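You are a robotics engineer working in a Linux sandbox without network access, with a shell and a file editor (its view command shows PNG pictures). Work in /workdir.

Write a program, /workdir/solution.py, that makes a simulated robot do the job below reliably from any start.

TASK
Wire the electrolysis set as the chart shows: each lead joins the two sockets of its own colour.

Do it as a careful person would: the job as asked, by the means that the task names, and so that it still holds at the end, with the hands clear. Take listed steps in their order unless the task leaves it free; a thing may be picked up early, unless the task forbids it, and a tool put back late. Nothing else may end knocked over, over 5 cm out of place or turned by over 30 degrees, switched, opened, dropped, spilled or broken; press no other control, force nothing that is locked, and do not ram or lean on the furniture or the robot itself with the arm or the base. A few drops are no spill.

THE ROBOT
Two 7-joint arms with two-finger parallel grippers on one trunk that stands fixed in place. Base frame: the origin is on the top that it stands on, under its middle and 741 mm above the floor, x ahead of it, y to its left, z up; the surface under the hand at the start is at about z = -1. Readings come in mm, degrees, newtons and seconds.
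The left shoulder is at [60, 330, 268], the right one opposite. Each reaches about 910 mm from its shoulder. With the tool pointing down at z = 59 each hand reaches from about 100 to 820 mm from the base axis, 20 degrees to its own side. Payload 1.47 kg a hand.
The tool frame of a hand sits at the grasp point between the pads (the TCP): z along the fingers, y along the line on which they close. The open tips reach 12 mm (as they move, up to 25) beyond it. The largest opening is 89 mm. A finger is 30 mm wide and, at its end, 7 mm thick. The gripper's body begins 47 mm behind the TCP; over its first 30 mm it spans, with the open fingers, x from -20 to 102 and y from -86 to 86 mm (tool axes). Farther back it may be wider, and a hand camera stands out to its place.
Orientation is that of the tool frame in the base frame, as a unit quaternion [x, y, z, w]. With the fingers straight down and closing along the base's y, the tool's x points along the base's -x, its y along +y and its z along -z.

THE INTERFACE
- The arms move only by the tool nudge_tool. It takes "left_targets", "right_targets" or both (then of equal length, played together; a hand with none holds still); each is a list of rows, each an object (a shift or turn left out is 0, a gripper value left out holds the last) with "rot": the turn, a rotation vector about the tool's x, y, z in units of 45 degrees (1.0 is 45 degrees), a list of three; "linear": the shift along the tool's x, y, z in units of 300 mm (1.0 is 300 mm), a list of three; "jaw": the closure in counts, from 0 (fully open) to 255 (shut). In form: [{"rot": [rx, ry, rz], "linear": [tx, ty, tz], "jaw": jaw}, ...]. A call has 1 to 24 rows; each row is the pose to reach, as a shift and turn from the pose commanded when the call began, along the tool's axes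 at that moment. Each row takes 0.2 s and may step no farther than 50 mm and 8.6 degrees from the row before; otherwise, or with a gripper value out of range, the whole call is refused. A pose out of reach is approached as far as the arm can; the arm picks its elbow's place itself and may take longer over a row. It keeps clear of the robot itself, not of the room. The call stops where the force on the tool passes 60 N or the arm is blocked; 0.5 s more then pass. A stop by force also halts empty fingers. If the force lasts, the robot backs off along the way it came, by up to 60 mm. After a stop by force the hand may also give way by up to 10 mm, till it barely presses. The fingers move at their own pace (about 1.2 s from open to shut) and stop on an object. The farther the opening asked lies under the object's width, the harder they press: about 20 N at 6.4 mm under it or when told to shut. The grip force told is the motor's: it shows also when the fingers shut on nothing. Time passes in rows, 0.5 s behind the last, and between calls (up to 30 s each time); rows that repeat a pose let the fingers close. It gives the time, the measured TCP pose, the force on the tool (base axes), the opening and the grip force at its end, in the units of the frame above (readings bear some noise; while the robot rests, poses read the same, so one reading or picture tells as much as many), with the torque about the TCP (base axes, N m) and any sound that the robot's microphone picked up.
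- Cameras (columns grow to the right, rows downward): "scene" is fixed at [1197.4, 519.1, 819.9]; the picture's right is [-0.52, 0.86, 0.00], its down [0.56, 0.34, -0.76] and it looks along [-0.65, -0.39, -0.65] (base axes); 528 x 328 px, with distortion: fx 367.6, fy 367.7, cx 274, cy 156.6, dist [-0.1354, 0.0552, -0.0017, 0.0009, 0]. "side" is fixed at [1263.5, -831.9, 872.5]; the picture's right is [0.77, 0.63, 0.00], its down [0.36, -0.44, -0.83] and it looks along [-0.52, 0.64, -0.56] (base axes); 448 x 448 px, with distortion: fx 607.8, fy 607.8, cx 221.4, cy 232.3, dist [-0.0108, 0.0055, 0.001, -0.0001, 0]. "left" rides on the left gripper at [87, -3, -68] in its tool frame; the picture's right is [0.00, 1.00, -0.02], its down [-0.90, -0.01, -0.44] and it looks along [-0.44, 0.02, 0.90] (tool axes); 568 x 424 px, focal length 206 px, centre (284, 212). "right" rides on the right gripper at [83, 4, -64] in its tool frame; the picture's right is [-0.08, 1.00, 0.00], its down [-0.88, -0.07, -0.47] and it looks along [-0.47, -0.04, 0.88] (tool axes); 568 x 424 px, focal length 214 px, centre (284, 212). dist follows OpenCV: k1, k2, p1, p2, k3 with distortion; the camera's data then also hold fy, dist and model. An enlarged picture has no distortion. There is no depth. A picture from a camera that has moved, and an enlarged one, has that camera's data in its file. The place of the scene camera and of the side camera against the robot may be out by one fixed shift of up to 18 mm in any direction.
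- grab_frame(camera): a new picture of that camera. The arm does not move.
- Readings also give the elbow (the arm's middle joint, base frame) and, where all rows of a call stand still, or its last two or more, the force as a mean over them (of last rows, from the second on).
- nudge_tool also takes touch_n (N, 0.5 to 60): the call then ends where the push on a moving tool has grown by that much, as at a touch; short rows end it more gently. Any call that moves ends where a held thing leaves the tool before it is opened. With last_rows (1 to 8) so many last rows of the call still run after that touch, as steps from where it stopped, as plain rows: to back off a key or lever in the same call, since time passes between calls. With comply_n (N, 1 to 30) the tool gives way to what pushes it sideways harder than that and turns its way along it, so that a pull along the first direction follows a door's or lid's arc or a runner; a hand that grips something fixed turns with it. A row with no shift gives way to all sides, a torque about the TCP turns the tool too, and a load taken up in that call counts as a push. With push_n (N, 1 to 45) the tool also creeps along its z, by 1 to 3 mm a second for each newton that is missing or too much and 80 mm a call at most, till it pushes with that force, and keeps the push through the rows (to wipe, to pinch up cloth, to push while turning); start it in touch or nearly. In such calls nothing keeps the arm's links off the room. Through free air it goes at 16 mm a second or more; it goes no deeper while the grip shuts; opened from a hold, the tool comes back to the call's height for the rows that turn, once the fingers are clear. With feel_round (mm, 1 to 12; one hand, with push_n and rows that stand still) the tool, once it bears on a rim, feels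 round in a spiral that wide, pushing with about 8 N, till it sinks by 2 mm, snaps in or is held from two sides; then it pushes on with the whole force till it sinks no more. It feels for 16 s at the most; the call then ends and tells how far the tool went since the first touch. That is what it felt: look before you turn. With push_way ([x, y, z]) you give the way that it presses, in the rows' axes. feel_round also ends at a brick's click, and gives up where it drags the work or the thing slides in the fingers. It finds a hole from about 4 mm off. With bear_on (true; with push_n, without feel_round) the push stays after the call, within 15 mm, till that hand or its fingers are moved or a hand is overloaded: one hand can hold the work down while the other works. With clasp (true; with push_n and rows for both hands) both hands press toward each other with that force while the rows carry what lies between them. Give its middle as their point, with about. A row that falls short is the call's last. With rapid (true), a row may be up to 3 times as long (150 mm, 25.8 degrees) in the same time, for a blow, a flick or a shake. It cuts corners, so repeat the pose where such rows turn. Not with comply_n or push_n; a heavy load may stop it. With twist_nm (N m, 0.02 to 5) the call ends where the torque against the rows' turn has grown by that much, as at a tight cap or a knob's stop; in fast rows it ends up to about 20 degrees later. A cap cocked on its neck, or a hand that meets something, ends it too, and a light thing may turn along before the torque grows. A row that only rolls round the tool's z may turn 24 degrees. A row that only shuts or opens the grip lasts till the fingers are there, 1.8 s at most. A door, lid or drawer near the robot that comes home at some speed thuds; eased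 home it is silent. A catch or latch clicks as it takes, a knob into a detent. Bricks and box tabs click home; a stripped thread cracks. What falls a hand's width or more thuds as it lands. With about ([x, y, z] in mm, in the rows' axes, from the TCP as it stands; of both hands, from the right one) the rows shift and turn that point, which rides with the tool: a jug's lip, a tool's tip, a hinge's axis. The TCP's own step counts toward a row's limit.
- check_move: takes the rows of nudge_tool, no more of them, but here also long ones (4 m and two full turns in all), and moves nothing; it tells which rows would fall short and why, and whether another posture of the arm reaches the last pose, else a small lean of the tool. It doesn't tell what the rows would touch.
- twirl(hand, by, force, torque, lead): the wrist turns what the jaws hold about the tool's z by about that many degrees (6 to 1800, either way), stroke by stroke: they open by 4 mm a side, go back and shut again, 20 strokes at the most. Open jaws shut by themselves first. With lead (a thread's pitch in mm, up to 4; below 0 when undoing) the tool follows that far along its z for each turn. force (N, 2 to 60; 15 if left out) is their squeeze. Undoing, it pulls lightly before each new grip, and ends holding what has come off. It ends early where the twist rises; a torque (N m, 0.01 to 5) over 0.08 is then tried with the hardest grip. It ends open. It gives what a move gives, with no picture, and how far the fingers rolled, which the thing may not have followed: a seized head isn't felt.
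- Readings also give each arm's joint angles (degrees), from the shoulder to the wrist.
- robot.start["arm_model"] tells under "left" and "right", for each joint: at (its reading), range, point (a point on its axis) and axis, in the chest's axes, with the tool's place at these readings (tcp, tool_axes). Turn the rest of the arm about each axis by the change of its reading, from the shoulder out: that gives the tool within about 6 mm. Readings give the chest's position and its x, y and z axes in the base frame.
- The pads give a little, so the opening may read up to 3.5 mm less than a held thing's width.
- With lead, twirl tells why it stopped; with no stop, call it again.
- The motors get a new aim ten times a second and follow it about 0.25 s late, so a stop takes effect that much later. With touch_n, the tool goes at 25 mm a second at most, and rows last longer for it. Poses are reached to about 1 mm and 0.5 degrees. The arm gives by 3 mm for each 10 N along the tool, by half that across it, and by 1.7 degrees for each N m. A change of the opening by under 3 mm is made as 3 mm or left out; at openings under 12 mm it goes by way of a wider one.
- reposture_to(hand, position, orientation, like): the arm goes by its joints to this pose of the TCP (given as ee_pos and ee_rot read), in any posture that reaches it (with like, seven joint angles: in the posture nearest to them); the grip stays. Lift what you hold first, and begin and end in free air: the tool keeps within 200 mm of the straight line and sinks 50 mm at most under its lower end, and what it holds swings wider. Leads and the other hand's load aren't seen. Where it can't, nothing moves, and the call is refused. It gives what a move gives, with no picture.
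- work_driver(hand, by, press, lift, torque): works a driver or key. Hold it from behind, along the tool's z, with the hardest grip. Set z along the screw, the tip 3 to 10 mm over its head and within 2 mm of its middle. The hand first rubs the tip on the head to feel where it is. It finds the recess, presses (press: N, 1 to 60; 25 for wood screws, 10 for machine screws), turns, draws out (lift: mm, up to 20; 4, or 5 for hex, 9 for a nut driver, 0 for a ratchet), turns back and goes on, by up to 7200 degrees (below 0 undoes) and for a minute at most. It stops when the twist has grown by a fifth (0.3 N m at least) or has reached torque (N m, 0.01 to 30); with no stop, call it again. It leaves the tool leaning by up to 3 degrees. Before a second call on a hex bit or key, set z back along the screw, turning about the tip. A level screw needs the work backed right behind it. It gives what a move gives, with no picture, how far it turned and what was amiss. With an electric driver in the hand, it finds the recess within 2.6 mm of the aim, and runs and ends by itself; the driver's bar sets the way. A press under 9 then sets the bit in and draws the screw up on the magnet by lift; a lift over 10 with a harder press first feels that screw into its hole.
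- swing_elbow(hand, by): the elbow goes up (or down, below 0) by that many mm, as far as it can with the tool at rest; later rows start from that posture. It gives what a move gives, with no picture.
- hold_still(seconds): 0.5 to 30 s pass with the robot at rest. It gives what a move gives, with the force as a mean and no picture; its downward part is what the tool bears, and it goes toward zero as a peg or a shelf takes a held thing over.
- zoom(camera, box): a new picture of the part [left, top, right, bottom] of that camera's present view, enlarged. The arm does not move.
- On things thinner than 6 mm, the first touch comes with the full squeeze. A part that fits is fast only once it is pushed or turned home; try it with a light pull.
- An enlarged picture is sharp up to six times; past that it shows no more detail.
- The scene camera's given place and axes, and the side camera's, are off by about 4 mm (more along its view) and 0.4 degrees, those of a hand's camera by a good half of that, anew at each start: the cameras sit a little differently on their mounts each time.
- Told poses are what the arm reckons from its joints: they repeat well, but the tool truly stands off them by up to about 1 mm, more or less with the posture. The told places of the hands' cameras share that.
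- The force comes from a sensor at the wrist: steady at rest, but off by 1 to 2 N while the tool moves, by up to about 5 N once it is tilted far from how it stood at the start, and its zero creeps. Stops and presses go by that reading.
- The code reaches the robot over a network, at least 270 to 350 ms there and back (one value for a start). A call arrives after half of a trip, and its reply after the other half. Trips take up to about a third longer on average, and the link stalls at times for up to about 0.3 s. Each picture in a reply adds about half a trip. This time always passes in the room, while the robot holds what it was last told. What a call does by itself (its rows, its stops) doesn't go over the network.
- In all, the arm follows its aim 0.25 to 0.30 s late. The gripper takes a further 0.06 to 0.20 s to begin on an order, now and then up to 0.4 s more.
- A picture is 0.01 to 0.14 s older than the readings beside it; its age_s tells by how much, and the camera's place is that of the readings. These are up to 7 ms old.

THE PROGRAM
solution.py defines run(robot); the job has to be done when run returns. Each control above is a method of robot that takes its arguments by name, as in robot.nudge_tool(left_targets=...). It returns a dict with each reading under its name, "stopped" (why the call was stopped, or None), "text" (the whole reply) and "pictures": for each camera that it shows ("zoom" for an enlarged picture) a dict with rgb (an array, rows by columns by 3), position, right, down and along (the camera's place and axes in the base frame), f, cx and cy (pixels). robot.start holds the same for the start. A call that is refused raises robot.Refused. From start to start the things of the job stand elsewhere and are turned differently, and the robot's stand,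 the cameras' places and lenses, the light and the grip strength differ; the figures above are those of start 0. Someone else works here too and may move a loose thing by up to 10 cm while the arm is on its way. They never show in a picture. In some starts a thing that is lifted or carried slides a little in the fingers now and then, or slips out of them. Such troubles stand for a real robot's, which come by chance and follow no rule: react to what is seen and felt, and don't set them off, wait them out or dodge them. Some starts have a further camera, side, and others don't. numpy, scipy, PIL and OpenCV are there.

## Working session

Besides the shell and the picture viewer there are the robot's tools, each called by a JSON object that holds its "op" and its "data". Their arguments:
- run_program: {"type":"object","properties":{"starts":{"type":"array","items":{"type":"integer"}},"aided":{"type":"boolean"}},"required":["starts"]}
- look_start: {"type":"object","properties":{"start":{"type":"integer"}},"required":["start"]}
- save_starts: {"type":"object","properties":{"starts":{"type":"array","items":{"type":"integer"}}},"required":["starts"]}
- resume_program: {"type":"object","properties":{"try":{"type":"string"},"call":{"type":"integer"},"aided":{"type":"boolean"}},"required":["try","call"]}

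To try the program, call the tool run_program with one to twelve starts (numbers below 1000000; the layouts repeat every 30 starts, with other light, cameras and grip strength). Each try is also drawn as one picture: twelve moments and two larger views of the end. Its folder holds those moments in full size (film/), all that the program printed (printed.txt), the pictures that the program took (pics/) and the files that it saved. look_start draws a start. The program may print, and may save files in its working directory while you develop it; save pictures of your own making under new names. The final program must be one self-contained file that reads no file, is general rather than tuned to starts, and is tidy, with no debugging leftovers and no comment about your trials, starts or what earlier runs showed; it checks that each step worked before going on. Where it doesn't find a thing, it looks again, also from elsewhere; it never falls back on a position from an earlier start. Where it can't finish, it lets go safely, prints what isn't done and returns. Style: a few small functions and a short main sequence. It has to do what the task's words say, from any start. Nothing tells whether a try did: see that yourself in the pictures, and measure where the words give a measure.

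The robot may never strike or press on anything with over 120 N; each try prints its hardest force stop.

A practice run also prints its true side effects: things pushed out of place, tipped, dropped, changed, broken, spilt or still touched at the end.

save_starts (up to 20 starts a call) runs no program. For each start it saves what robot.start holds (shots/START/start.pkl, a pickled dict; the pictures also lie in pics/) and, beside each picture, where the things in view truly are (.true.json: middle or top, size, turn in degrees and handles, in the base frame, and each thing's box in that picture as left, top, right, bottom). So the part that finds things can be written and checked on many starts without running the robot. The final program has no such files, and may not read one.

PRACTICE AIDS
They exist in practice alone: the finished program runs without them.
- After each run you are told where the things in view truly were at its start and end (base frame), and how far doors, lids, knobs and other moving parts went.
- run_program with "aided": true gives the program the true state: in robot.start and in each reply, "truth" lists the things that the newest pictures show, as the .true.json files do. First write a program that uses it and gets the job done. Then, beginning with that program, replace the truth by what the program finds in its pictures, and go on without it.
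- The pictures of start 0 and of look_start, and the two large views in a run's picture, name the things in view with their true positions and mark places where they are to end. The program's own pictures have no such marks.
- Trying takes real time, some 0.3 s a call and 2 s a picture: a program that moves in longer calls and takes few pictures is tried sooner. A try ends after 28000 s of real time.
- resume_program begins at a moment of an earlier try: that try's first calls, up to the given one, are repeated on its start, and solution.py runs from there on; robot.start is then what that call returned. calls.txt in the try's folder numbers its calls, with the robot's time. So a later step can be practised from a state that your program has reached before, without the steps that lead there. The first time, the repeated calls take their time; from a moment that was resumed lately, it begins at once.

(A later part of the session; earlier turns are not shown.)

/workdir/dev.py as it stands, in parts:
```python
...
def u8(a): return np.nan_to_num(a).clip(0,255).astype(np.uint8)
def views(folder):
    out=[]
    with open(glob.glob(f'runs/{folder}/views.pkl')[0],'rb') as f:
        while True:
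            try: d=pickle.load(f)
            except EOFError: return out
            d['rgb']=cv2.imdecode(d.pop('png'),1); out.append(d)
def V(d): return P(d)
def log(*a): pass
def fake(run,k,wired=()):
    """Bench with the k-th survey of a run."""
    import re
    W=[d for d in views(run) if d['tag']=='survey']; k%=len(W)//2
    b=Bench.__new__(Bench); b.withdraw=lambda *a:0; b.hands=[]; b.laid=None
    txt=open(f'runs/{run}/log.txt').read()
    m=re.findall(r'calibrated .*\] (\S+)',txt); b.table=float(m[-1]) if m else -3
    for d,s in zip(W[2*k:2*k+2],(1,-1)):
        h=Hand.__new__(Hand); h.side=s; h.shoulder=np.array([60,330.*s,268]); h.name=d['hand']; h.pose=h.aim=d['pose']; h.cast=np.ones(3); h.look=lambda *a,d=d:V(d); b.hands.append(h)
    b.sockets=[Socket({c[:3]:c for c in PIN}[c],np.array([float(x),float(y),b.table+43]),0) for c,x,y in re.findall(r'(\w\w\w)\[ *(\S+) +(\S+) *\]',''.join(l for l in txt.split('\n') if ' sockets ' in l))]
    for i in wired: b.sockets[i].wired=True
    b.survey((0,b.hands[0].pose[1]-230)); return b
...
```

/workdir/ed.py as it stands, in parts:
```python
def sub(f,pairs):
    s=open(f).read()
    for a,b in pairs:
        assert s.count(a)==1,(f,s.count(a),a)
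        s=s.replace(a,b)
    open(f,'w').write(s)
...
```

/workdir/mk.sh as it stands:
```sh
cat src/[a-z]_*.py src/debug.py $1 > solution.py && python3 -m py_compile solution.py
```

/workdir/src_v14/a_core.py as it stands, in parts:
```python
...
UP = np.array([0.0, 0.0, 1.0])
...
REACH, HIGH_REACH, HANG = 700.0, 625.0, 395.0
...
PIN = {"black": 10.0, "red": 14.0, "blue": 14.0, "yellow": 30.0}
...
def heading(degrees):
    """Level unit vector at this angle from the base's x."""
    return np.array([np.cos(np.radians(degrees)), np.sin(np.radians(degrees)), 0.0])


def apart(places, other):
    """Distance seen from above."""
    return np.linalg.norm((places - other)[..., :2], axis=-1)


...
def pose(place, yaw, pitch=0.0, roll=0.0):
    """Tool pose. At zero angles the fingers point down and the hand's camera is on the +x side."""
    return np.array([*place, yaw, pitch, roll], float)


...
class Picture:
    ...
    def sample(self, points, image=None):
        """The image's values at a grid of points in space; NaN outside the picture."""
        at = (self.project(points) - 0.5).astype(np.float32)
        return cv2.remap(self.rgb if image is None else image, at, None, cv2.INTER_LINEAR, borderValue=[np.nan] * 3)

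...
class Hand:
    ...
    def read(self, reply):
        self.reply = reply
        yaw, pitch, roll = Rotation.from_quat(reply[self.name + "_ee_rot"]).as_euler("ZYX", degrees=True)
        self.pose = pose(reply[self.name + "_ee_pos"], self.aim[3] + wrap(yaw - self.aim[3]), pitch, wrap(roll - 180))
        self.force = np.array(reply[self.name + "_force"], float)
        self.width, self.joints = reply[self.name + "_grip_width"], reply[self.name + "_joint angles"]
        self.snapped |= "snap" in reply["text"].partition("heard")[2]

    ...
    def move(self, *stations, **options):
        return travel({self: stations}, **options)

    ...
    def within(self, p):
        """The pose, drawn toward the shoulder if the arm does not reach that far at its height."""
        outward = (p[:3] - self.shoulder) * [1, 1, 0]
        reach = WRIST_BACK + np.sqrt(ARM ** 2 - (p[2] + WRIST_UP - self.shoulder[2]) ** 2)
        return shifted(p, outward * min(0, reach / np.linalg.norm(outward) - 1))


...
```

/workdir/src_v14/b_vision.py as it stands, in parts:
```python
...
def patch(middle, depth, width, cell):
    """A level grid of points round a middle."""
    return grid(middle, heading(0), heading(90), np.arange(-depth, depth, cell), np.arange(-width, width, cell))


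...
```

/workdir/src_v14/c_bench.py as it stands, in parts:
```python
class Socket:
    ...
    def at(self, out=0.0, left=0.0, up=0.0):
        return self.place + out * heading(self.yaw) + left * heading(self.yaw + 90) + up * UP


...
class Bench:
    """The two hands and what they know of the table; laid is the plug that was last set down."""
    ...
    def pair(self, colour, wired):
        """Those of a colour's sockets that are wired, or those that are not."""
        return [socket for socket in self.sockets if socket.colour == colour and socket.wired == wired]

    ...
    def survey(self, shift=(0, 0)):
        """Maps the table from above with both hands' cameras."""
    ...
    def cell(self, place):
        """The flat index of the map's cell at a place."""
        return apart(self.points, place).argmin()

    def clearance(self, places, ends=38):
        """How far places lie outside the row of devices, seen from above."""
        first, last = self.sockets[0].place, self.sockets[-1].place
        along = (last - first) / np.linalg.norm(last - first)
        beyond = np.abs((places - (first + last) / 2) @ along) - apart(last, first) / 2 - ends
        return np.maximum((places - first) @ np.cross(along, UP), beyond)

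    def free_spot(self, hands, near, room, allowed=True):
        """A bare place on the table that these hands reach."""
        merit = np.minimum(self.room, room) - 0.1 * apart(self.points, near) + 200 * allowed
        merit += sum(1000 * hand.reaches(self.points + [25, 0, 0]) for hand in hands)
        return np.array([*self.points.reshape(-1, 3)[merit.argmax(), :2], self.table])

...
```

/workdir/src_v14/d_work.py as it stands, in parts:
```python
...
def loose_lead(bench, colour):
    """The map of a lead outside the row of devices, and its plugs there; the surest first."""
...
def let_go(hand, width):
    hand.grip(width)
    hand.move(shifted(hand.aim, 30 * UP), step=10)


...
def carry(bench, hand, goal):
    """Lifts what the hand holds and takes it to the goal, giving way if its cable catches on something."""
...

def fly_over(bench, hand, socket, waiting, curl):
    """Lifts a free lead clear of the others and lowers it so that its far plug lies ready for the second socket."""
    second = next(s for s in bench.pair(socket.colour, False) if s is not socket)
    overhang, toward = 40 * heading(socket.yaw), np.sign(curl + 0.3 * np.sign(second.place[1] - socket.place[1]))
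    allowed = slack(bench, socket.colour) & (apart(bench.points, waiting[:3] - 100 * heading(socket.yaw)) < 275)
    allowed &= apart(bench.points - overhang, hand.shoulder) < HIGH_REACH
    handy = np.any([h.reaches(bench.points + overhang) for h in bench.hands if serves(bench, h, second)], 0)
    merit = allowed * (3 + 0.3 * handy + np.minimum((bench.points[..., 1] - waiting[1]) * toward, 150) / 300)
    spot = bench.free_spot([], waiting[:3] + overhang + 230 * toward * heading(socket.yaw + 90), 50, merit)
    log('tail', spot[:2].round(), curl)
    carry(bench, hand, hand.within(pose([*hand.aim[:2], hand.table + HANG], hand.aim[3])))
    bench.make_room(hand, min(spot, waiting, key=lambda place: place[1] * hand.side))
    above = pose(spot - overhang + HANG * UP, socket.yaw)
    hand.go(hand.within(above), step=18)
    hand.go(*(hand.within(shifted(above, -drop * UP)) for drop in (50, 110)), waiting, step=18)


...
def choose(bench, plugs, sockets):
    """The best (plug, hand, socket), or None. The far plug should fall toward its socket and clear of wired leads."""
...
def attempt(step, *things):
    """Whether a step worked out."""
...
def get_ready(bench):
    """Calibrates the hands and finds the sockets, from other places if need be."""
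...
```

View /workdir/v/g.jpg

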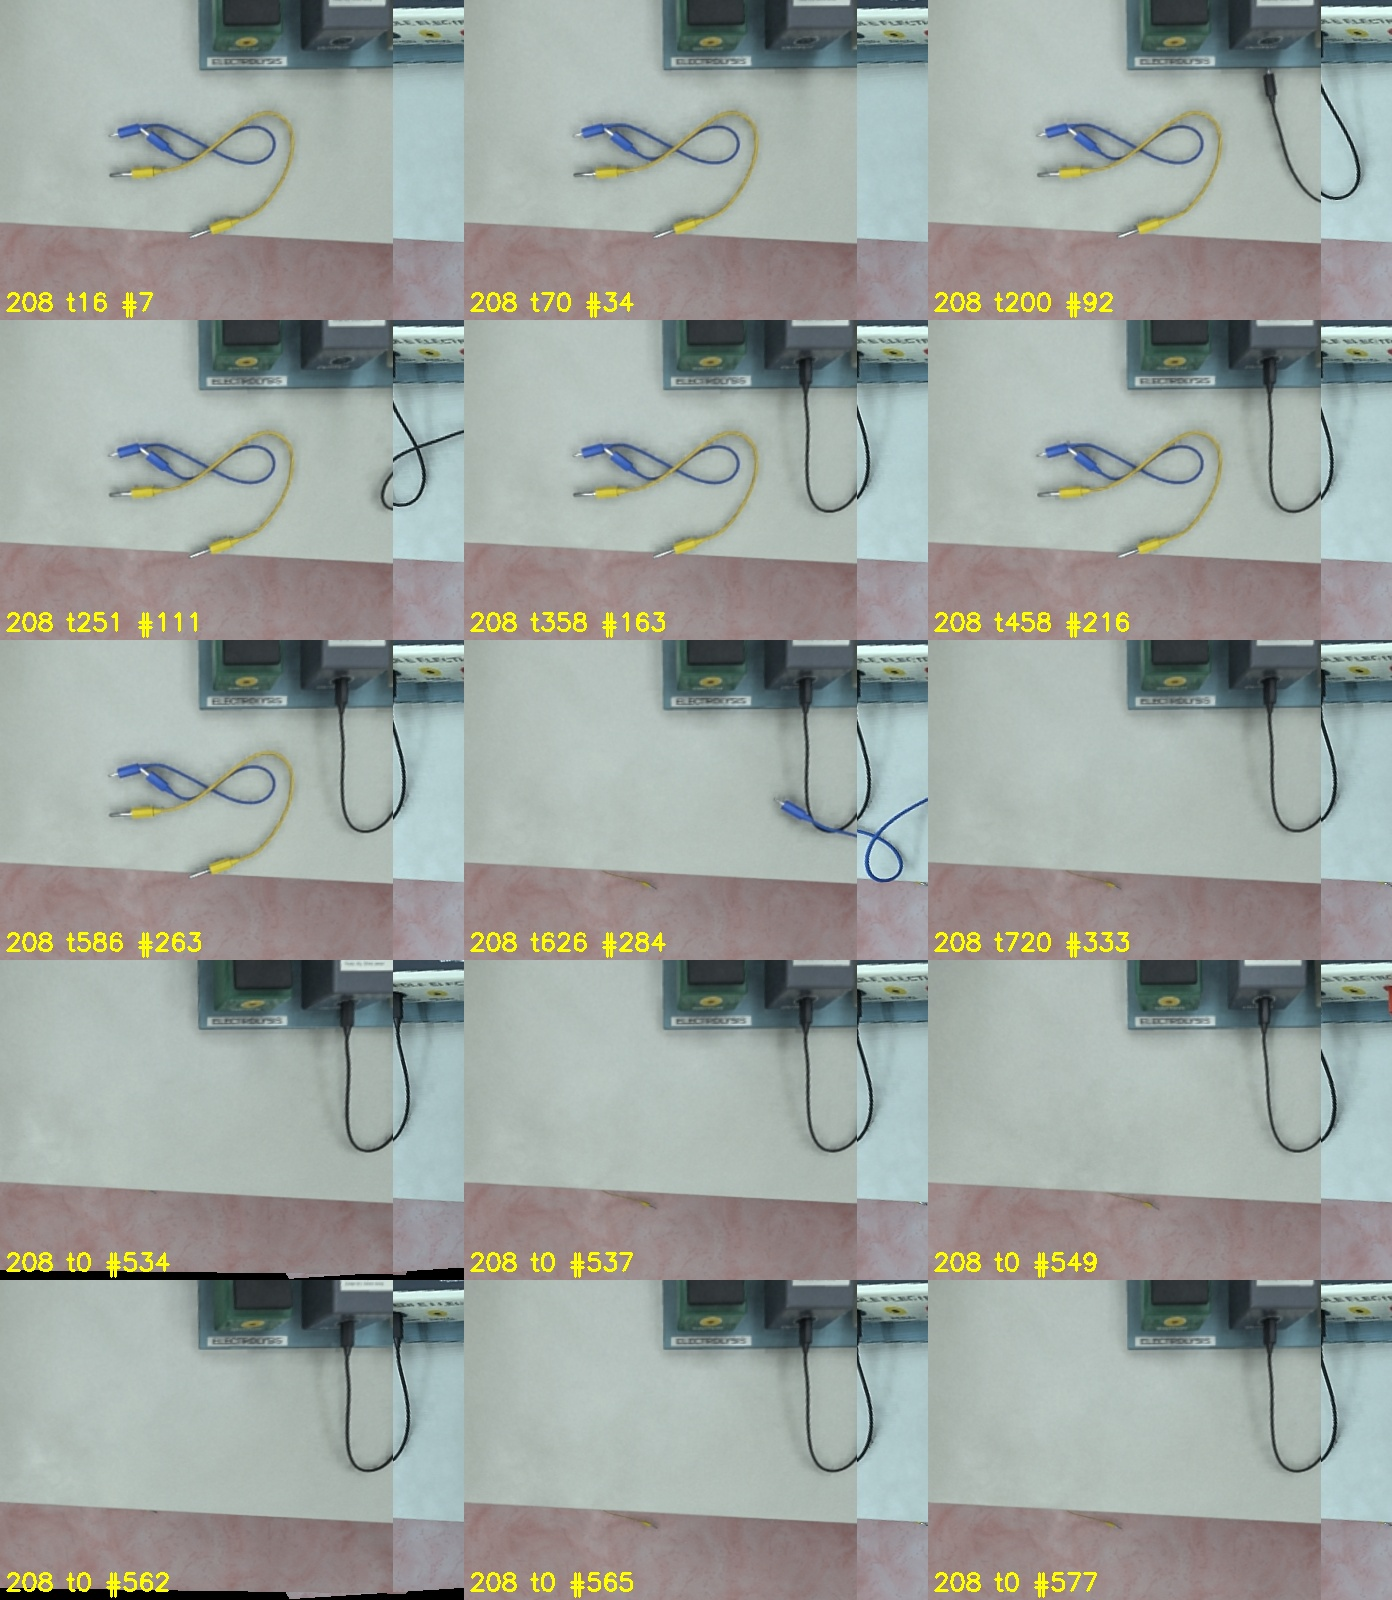

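```bash
cd /workdir && sh mk.sh && cat dev.py && cat > t32.py <<'E'
from dev import *
import os
best={}
for f in sorted(glob.glob('runs/0[34]*_start*/views.pkl')):
    run=f.split('/')[1]; n=int(run.split('start')[1])
    l=open(f'runs/{run}/log.txt').readline()
    if float(l.split()[0])<20: best[n%30]=run
print(best); ims=[]
for k in sorted(best):
    W=[d for d in views(best[k]) if d['tag']=='survey'][2:4]
    pts=patch(np.array([610,-20,2]),190,560,1.25)
    m=[V(d).sample(pts) for d in W]; m=[x/np.nanmedian(x)*170 for x in m]
    im=u8(np.where(np.isnan(m[1])|(np.isfinite(m[0])&(pts[...,1:2]>-30)),*m))[...,::-1].copy()
    cv2.putText(im,f"L{k} {best[k][9:]}",(400,295),0,1,(0,255,255),2); ims.append(im)
for j in range(2):
    s=ims[15*j:15*j+15]
    while len(s)%3: s.append(0*s[0])
    im=np.vstack([np.hstack(s[k:k+3]) for k in range(0,len(s),3)]); f=1900/im.shape[1]
    cv2.imwrite(f'v/g{j}.jpg',cv2.resize(im,None,fx=f,fy=f,interpolation=cv2.INTER_AREA))
E
python3 t32.py
```

```text
import pickle,glob,numpy as np,cv2,os
np.set_printoptions(precision=2,suppress=True,linewidth=170)
for f in sorted(glob.glob('src/[a-z]_*.py')): exec(compile(open(f).read(),f,'exec'))
def P(d): return Picture(dict(d,position=d['eye'],right=d['frame'][:,0],down=d['frame'][:,1],along=d['frame'][:,2]),d.get('cast',1))
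def data(pat='012_*'): return {f.split('start')[1].split('/')[0]:pickle.load(open(f,'rb')) for f in sorted(glob.glob(f'runs/{pat}/data.pkl'))}
def u8(a): return np.nan_to_num(a).clip(0,255).astype(np.uint8)
def views(folder):
    out=[]
    with open(glob.glob(f'runs/{folder}/views.pkl')[0],'rb') as f:
        while True:
            try: d=pickle.load(f)
            except EOFError: return out
            d['rgb']=cv2.imdecode(d.pop('png'),1); out.append(d)
def V(d): return P(d)
def log(*a): pass
def fake(run,k,wired=()):
    """Bench with the k-th survey of a run."""
    import re
    W=[d for d in views(run) if d['tag']=='survey']; k%=len(W)//2
    b=Bench.__new__(Bench); b.withdraw=lambda *a:0; b.hands=[]; b.laid=None
    txt=open(f'runs/{run}/log.txt').read()
    m=re.findall(r'calibrated .*\] (\S+)',txt); b.table=float(m[-1]) if m else -3
    for d,s in zip(W[2*k:2*k+2],(1,-1)):
        h=Hand.__new__(Hand); h.side=s; h.shoulder=np.array([60,330.*s,268]); h.name=d['hand']; h.pose=h.aim=d['pose']; h.cast=np.ones(3); h.look=lambda *a,d=d:V(d); b.hands.append(h)
    b.sockets=[Socket({c[:3]:c for c in PIN}[c],np.array([float(x),float(y),b.table+43]),0) for c,x,y in re.findall(r'(\w\w\w)\[ *(\S+) +(\S+) *\]',''.join(l for l in txt.split('\n') if ' sockets ' in l))]
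    for i in wired: b.sockets[i].wired=True
    b.survey((0,b.hands[0].pose[1]-230)); return b
DB={}
{1: '043_start151', 3: '046_start183', 4: '042_start154', 6: '046_start186', 8: '038_start128', 15: '046_start195', 16: '046_start166', 19: '046_start169', 20: '046_start170', 21: '043_start141', 23: '046_start173', 25: '046_start175', 12: '042_start162', 14: '042_start164', 5: '042_start155', 2: '046_start182', 7: '043_start187', 13: '042_start163', 17: '043_start167', 26: '046_start176', 27: '043_start147', 28: '043_start148', 10: '042_start160', 11: '043_start161', 18: '043_start168', 24: '043_start144', 0: '043_start150', 9: '042_start159', 22: '046_start172', 29: '046_start179'}
```

View /workdir/v/g0.jpg

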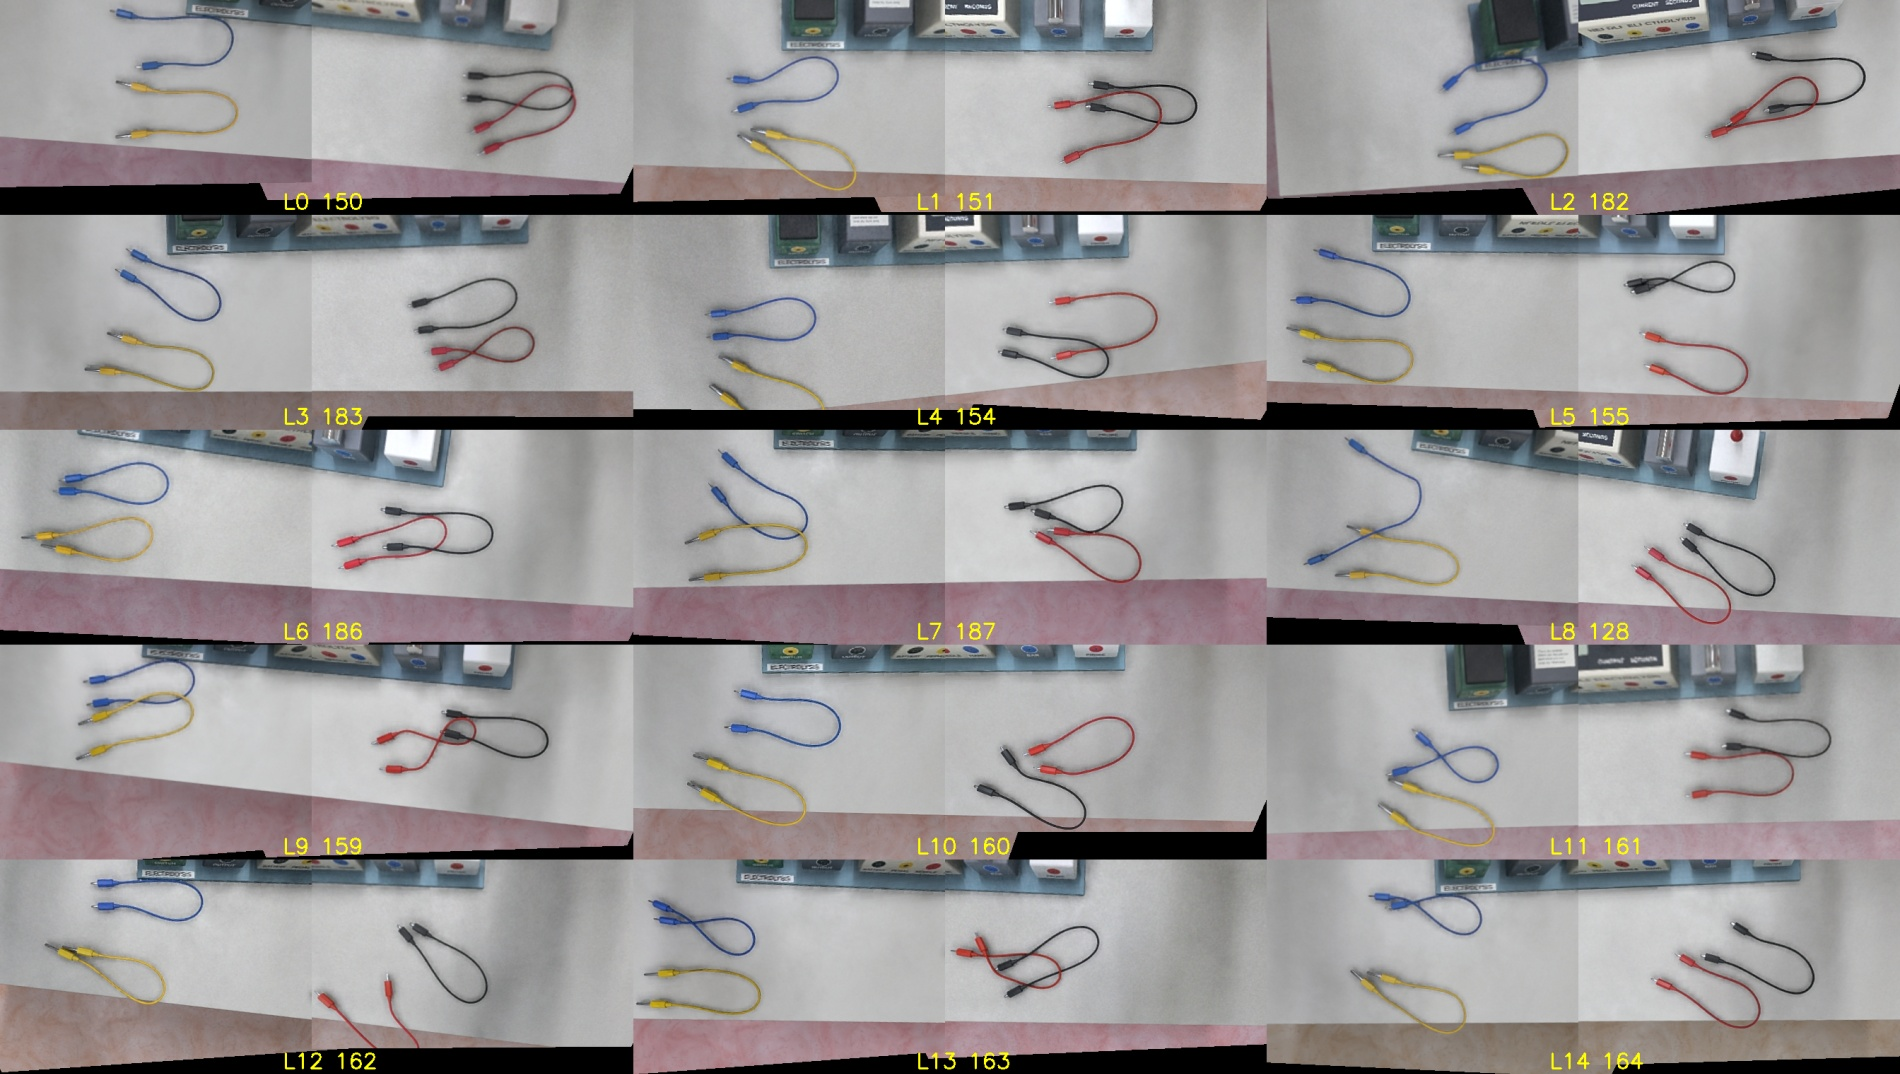

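View /workdir/v/g1.jpg

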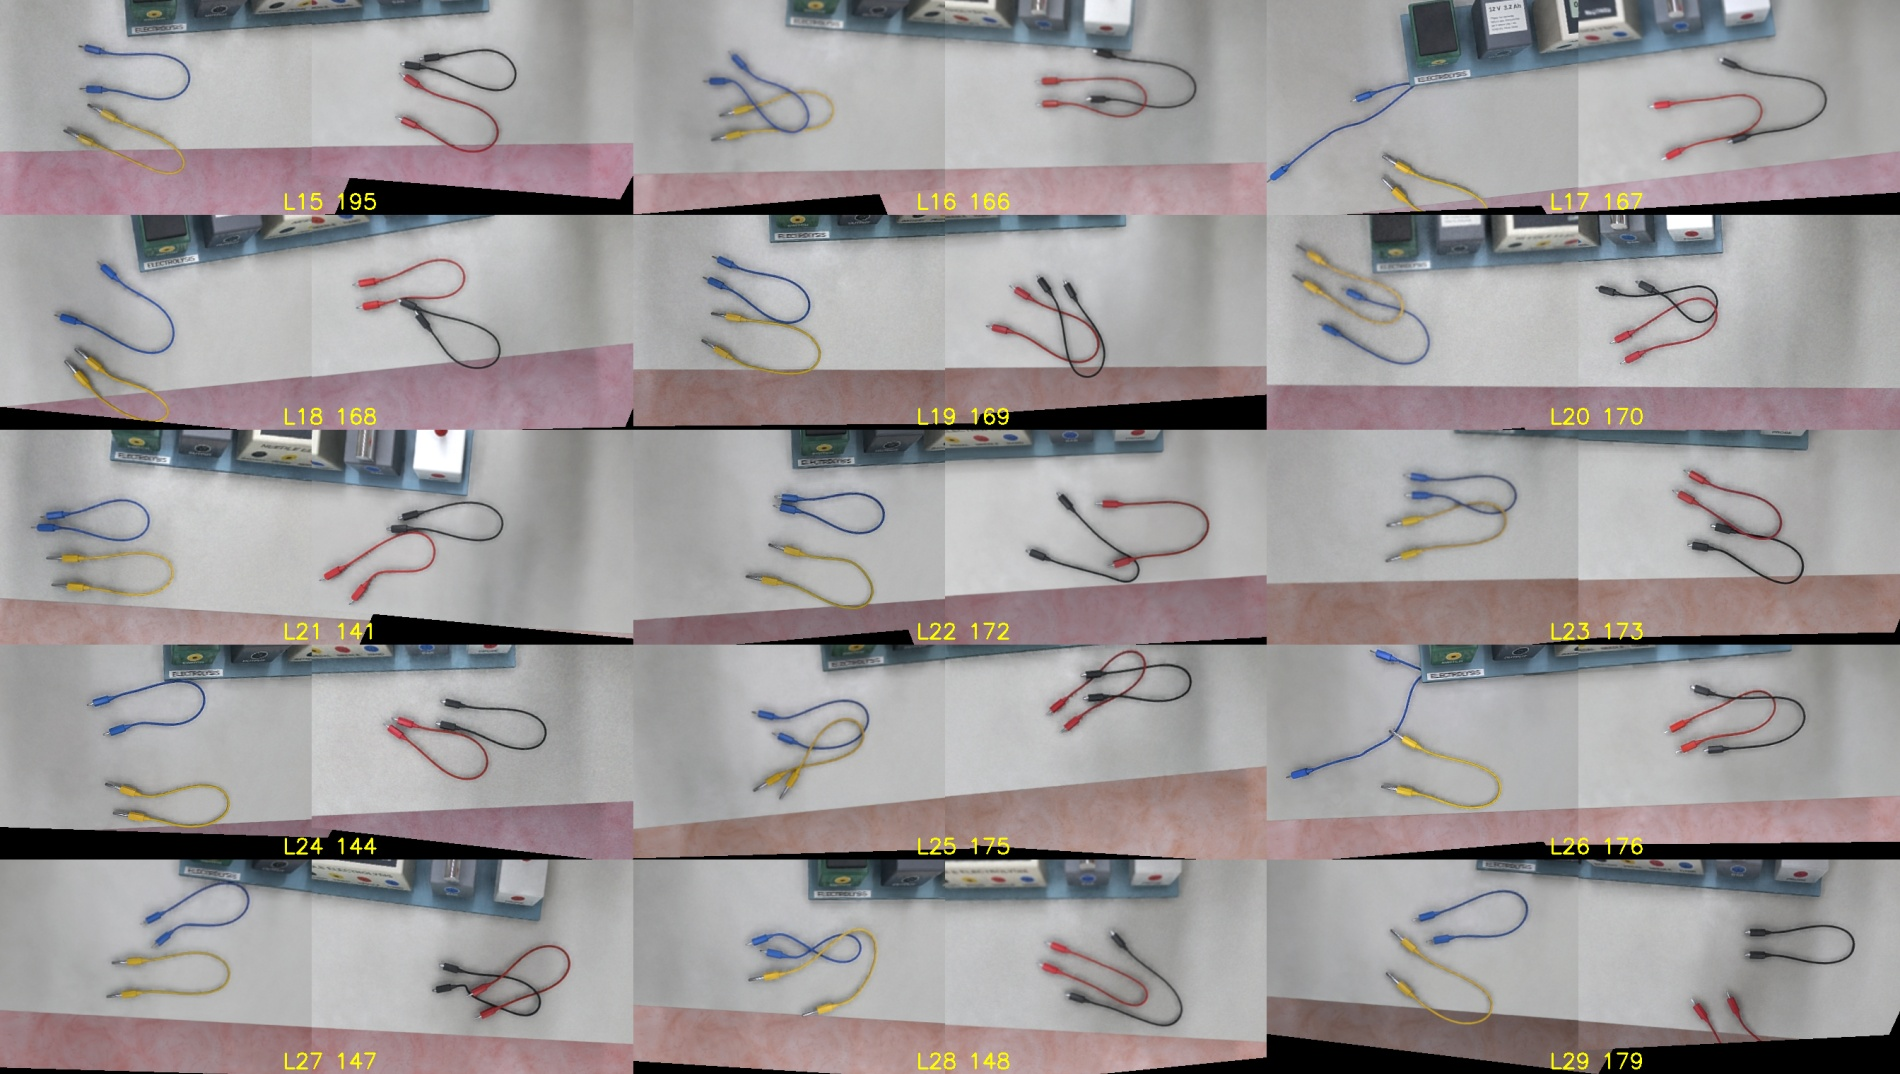

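```bash
cd /workdir && cat > t33.py <<'E'
from dev import *
import re,sys
for name,col,lay,yc in (('g0','red',(0,1,2,9,13,16,17,20,22,25,26,27),220),('g1','yellow',(7,8,9,16,20,23,25,28),-330)):
    ims=[]
    for k in lay:
        for f in sorted(glob.glob('runs/0[34]*_start*/views.pkl')):
            run=f.split('/')[1]; n=int(run.split('start')[1]); L=open(f'runs/{run}/log.txt').read()
            if n%30!=k or float(L.split()[0])>20: continue
            m=[x for x in re.findall(rf'(\d+) (?:PLAN|DRAW) {col} (\w+)',L) if x[1]!='free']
            if not m: continue
            t=int(m[0][0]); W=[d for d in views(run) if d['tag']=='survey' and d['t']<t+1][-2:]
            pts=patch(np.array([610,yc,2]),180,220,1.8)
            m=[V(d).sample(pts) for d in W]; m=[x/np.nanmedian(x)*170 for x in m]
            im=u8(np.where(np.isnan(m[1])|(np.isfinite(m[0])&(pts[...,1:2]>-30)),*m))[...,::-1].copy()
            cv2.putText(im,f"L{k} {run[1:3]}/{run[9:]}",(5,192),0,.6,(0,255,255),2); ims.append(im)
    while len(ims)%7: ims.append(0*ims[0])
    cv2.imwrite(f'v/{name}.jpg',np.vstack([np.hstack(ims[k:k+7]) for k in range(0,len(ims),7)]))
E
python3 t33.py
```

```text
(no output)
```

View /workdir/v/g0.jpg

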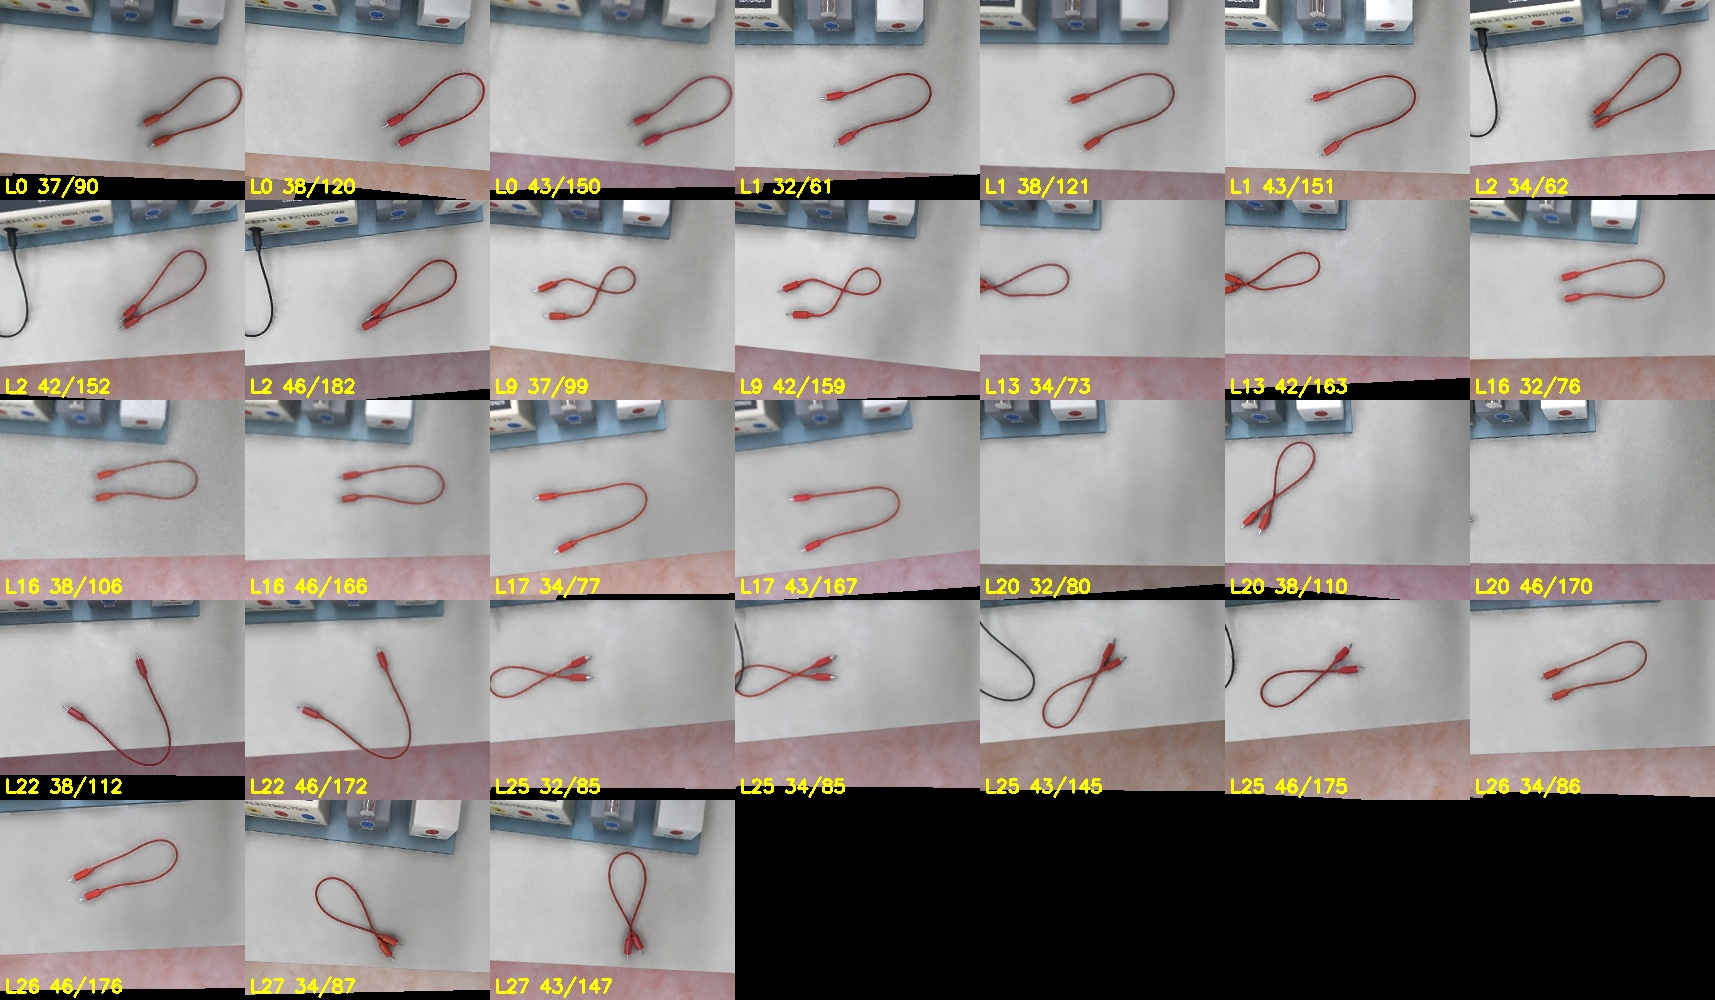

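View /workdir/v/g1.jpg

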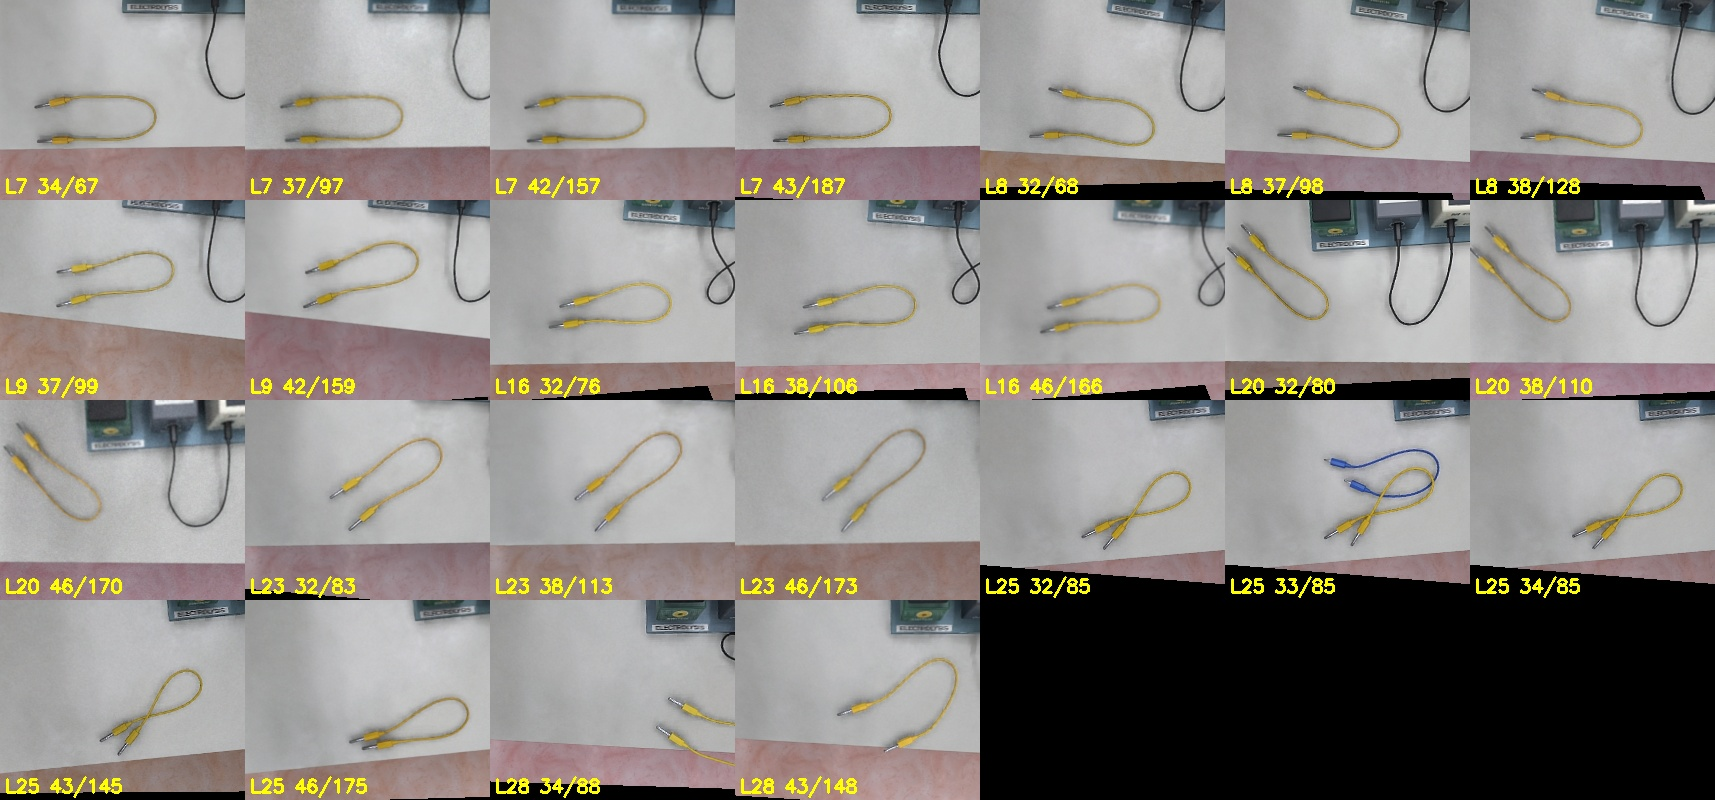

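```bash
cd /workdir && cat > t34.py <<'E'
from dev import *
import re,sys
ims=[]
for run,col in (('042_start163','black'),('046_start170','black'),('046_start172','black'),('046_start175','black'),('043_start147','black'),('043_start148','blue'),('034_start88','blue'),('046_start175','blue')):
    L=open(f'runs/{run}/log.txt').read()
    t,h,x,y=re.findall(rf'(\d+) PLAN {col} (left|right) \d \[ *(\S+) +(\S+)',L)[0]; t=int(t); p=np.array([float(x),float(y),2])
    d=[d for d in views(run) if d['tag']=='survey' and d['t']<t+1 and d['hand']==h][-1]
    c=p+[30,30,0]; pts=patch(c,110,130,0.6); m=V(d).sample(pts); im=u8(m/np.nanmedian(m)*180)[...,::-1].copy()
    q=(p-pts[0,0])/0.6; cv2.circle(im,(int(q[1]),int(q[0])),4,(0,255,0),-1)
    cv2.putText(im,f"L{int(run[9:])%30} {run}",(5,20),0,.6,(0,255,255),2); ims.append(im)
cv2.imwrite('v/g.jpg',np.vstack([np.hstack(ims[k:k+4]) for k in (0,4)]))
E
python3 t34.py
```

```text
(no output)
```

View /workdir/v/g.jpg

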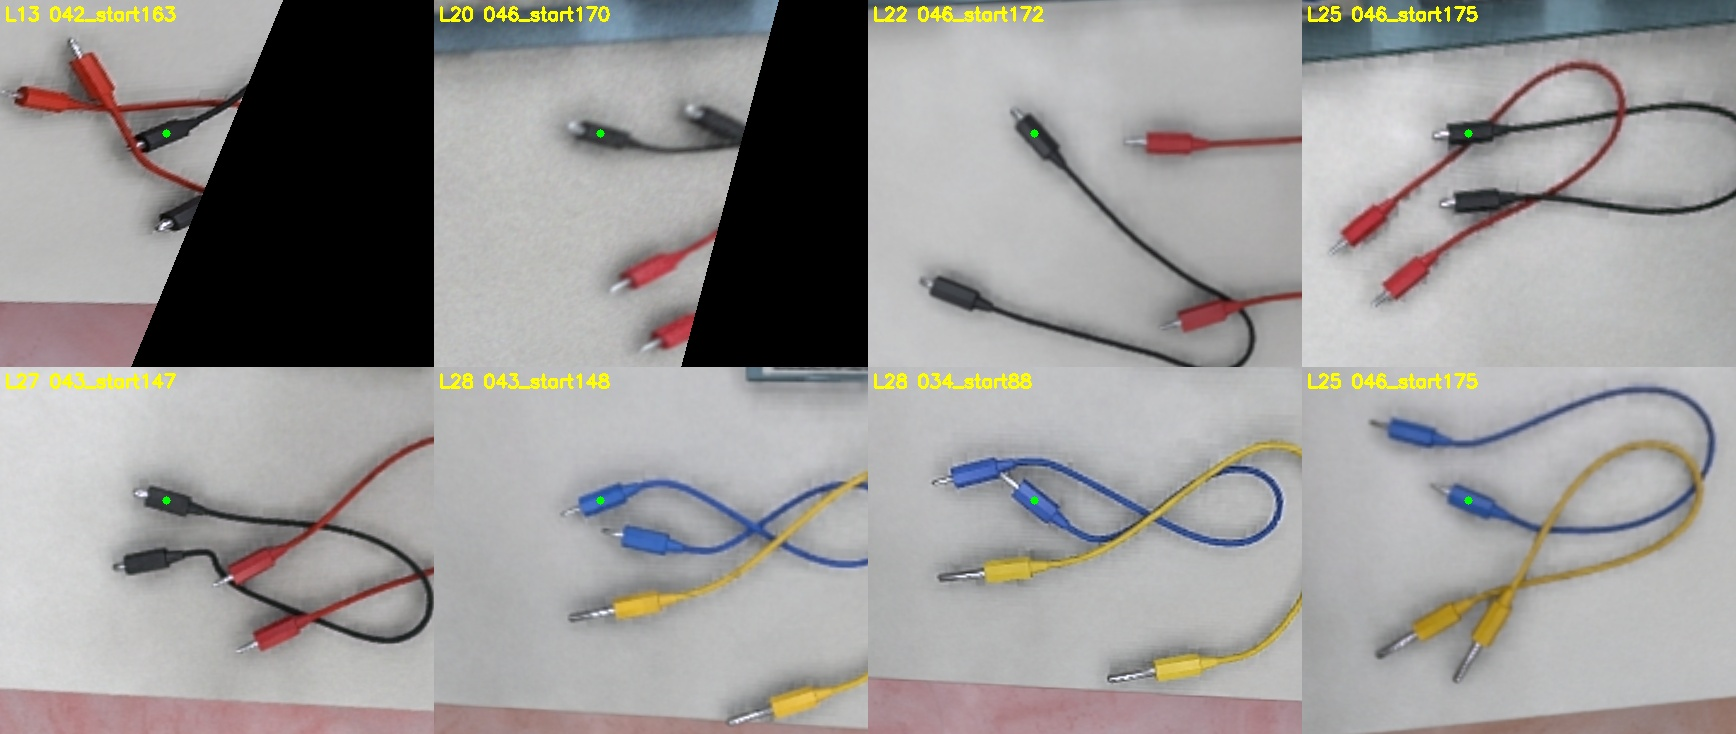

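```bash
cd /workdir && python3 - <<'E'
from ed import *
sub('src/d_work.py', [
('''def fly_over(bench, hand, socket, waiting, curl):
''', '''def slide_out(bench, hand, colour, plug):
    """Draws a lead along the table, out from under another one that would else be lifted with it."""
    leads = {c: (bench.lead(c) > 0.5) & (bench.inside > 22) & (bench.clearance(bench.points) > 45) for c in PIN}
    parts = ndimage.label(ndimage.binary_dilation(np.any(list(leads.values()), 0), iterations=2))[0]
    heap = parts == parts.flat[bench.cell(plug.place)]
    log('NOTE heap', *[np.sum(leads[c] & heap) for c in PIN])
    if any(np.sum(leads[other] & heap) > 400 for other in PIN if other != colour and not bench.pair(other, True)):
        allowed = (bench.clearance(bench.points) > 90) & (apart(bench.points, plug.place) > 200)
        spot = bench.free_spot([hand], plug.place + 220 * heading(plug.direction) - [40, 0, 0], 40, allowed)
        log('NOTE slide', spot.round())
        carry(bench, hand, pose(spot + 45 * UP, hand.aim[3]))


def fly_over(bench, hand, socket, waiting, curl):
''')])
E
cat > /tmp/x_exp.py <<'E'


def run(robot):
    bench = Bench(robot)
    get_ready(bench)
    for colour in ('black', 'blue'):
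        bench.survey()
        lead, plugs = loose_lead(bench, colour)
        plug, hand, socket = choose(bench, plugs, bench.pair(colour, False))
        log('PLAN', colour, hand.name, bench.sockets.index(socket), plug.place)
        leads = {c: (bench.lead(c) > 0.5) & (bench.inside > 22) & (bench.clearance(bench.points) > 45) for c in PIN}
        parts = ndimage.label(ndimage.binary_dilation(np.any(list(leads.values()), 0), iterations=2))[0]
        heap = parts == parts.flat[bench.cell(plug.place)]
        if not any(np.sum(leads[other] & heap) > 400 for other in PIN if other != colour):
            continue
        if not (attempt(pick, bench, hand, colour, plug) or attempt(pick, bench, hand, colour, plug)):
            continue
        attempt(slide_out, bench, hand, colour, plug)
        robot.grab_frame(camera='scene')
        attempt(carry, bench, hand, hand.within(pose([*hand.aim[:2], hand.table + HANG], hand.aim[3])))
        robot.grab_frame(camera='scene')
        end = bench.sockets[7].at(0, 130) if colour == 'black' else bench.sockets[0].at(-80, -150)
        top = hand.within(pose([*end[:2], hand.table + HANG], 0))
        hand.move(top, step=25)
        hand.move(pose([end[0] - 120, end[1], hand.table + 35], 0), step=25)
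        let_go(hand, 40)
    bench.survey()
E
sh mk.sh /tmp/x_exp.py
```

```text
(no output)
```

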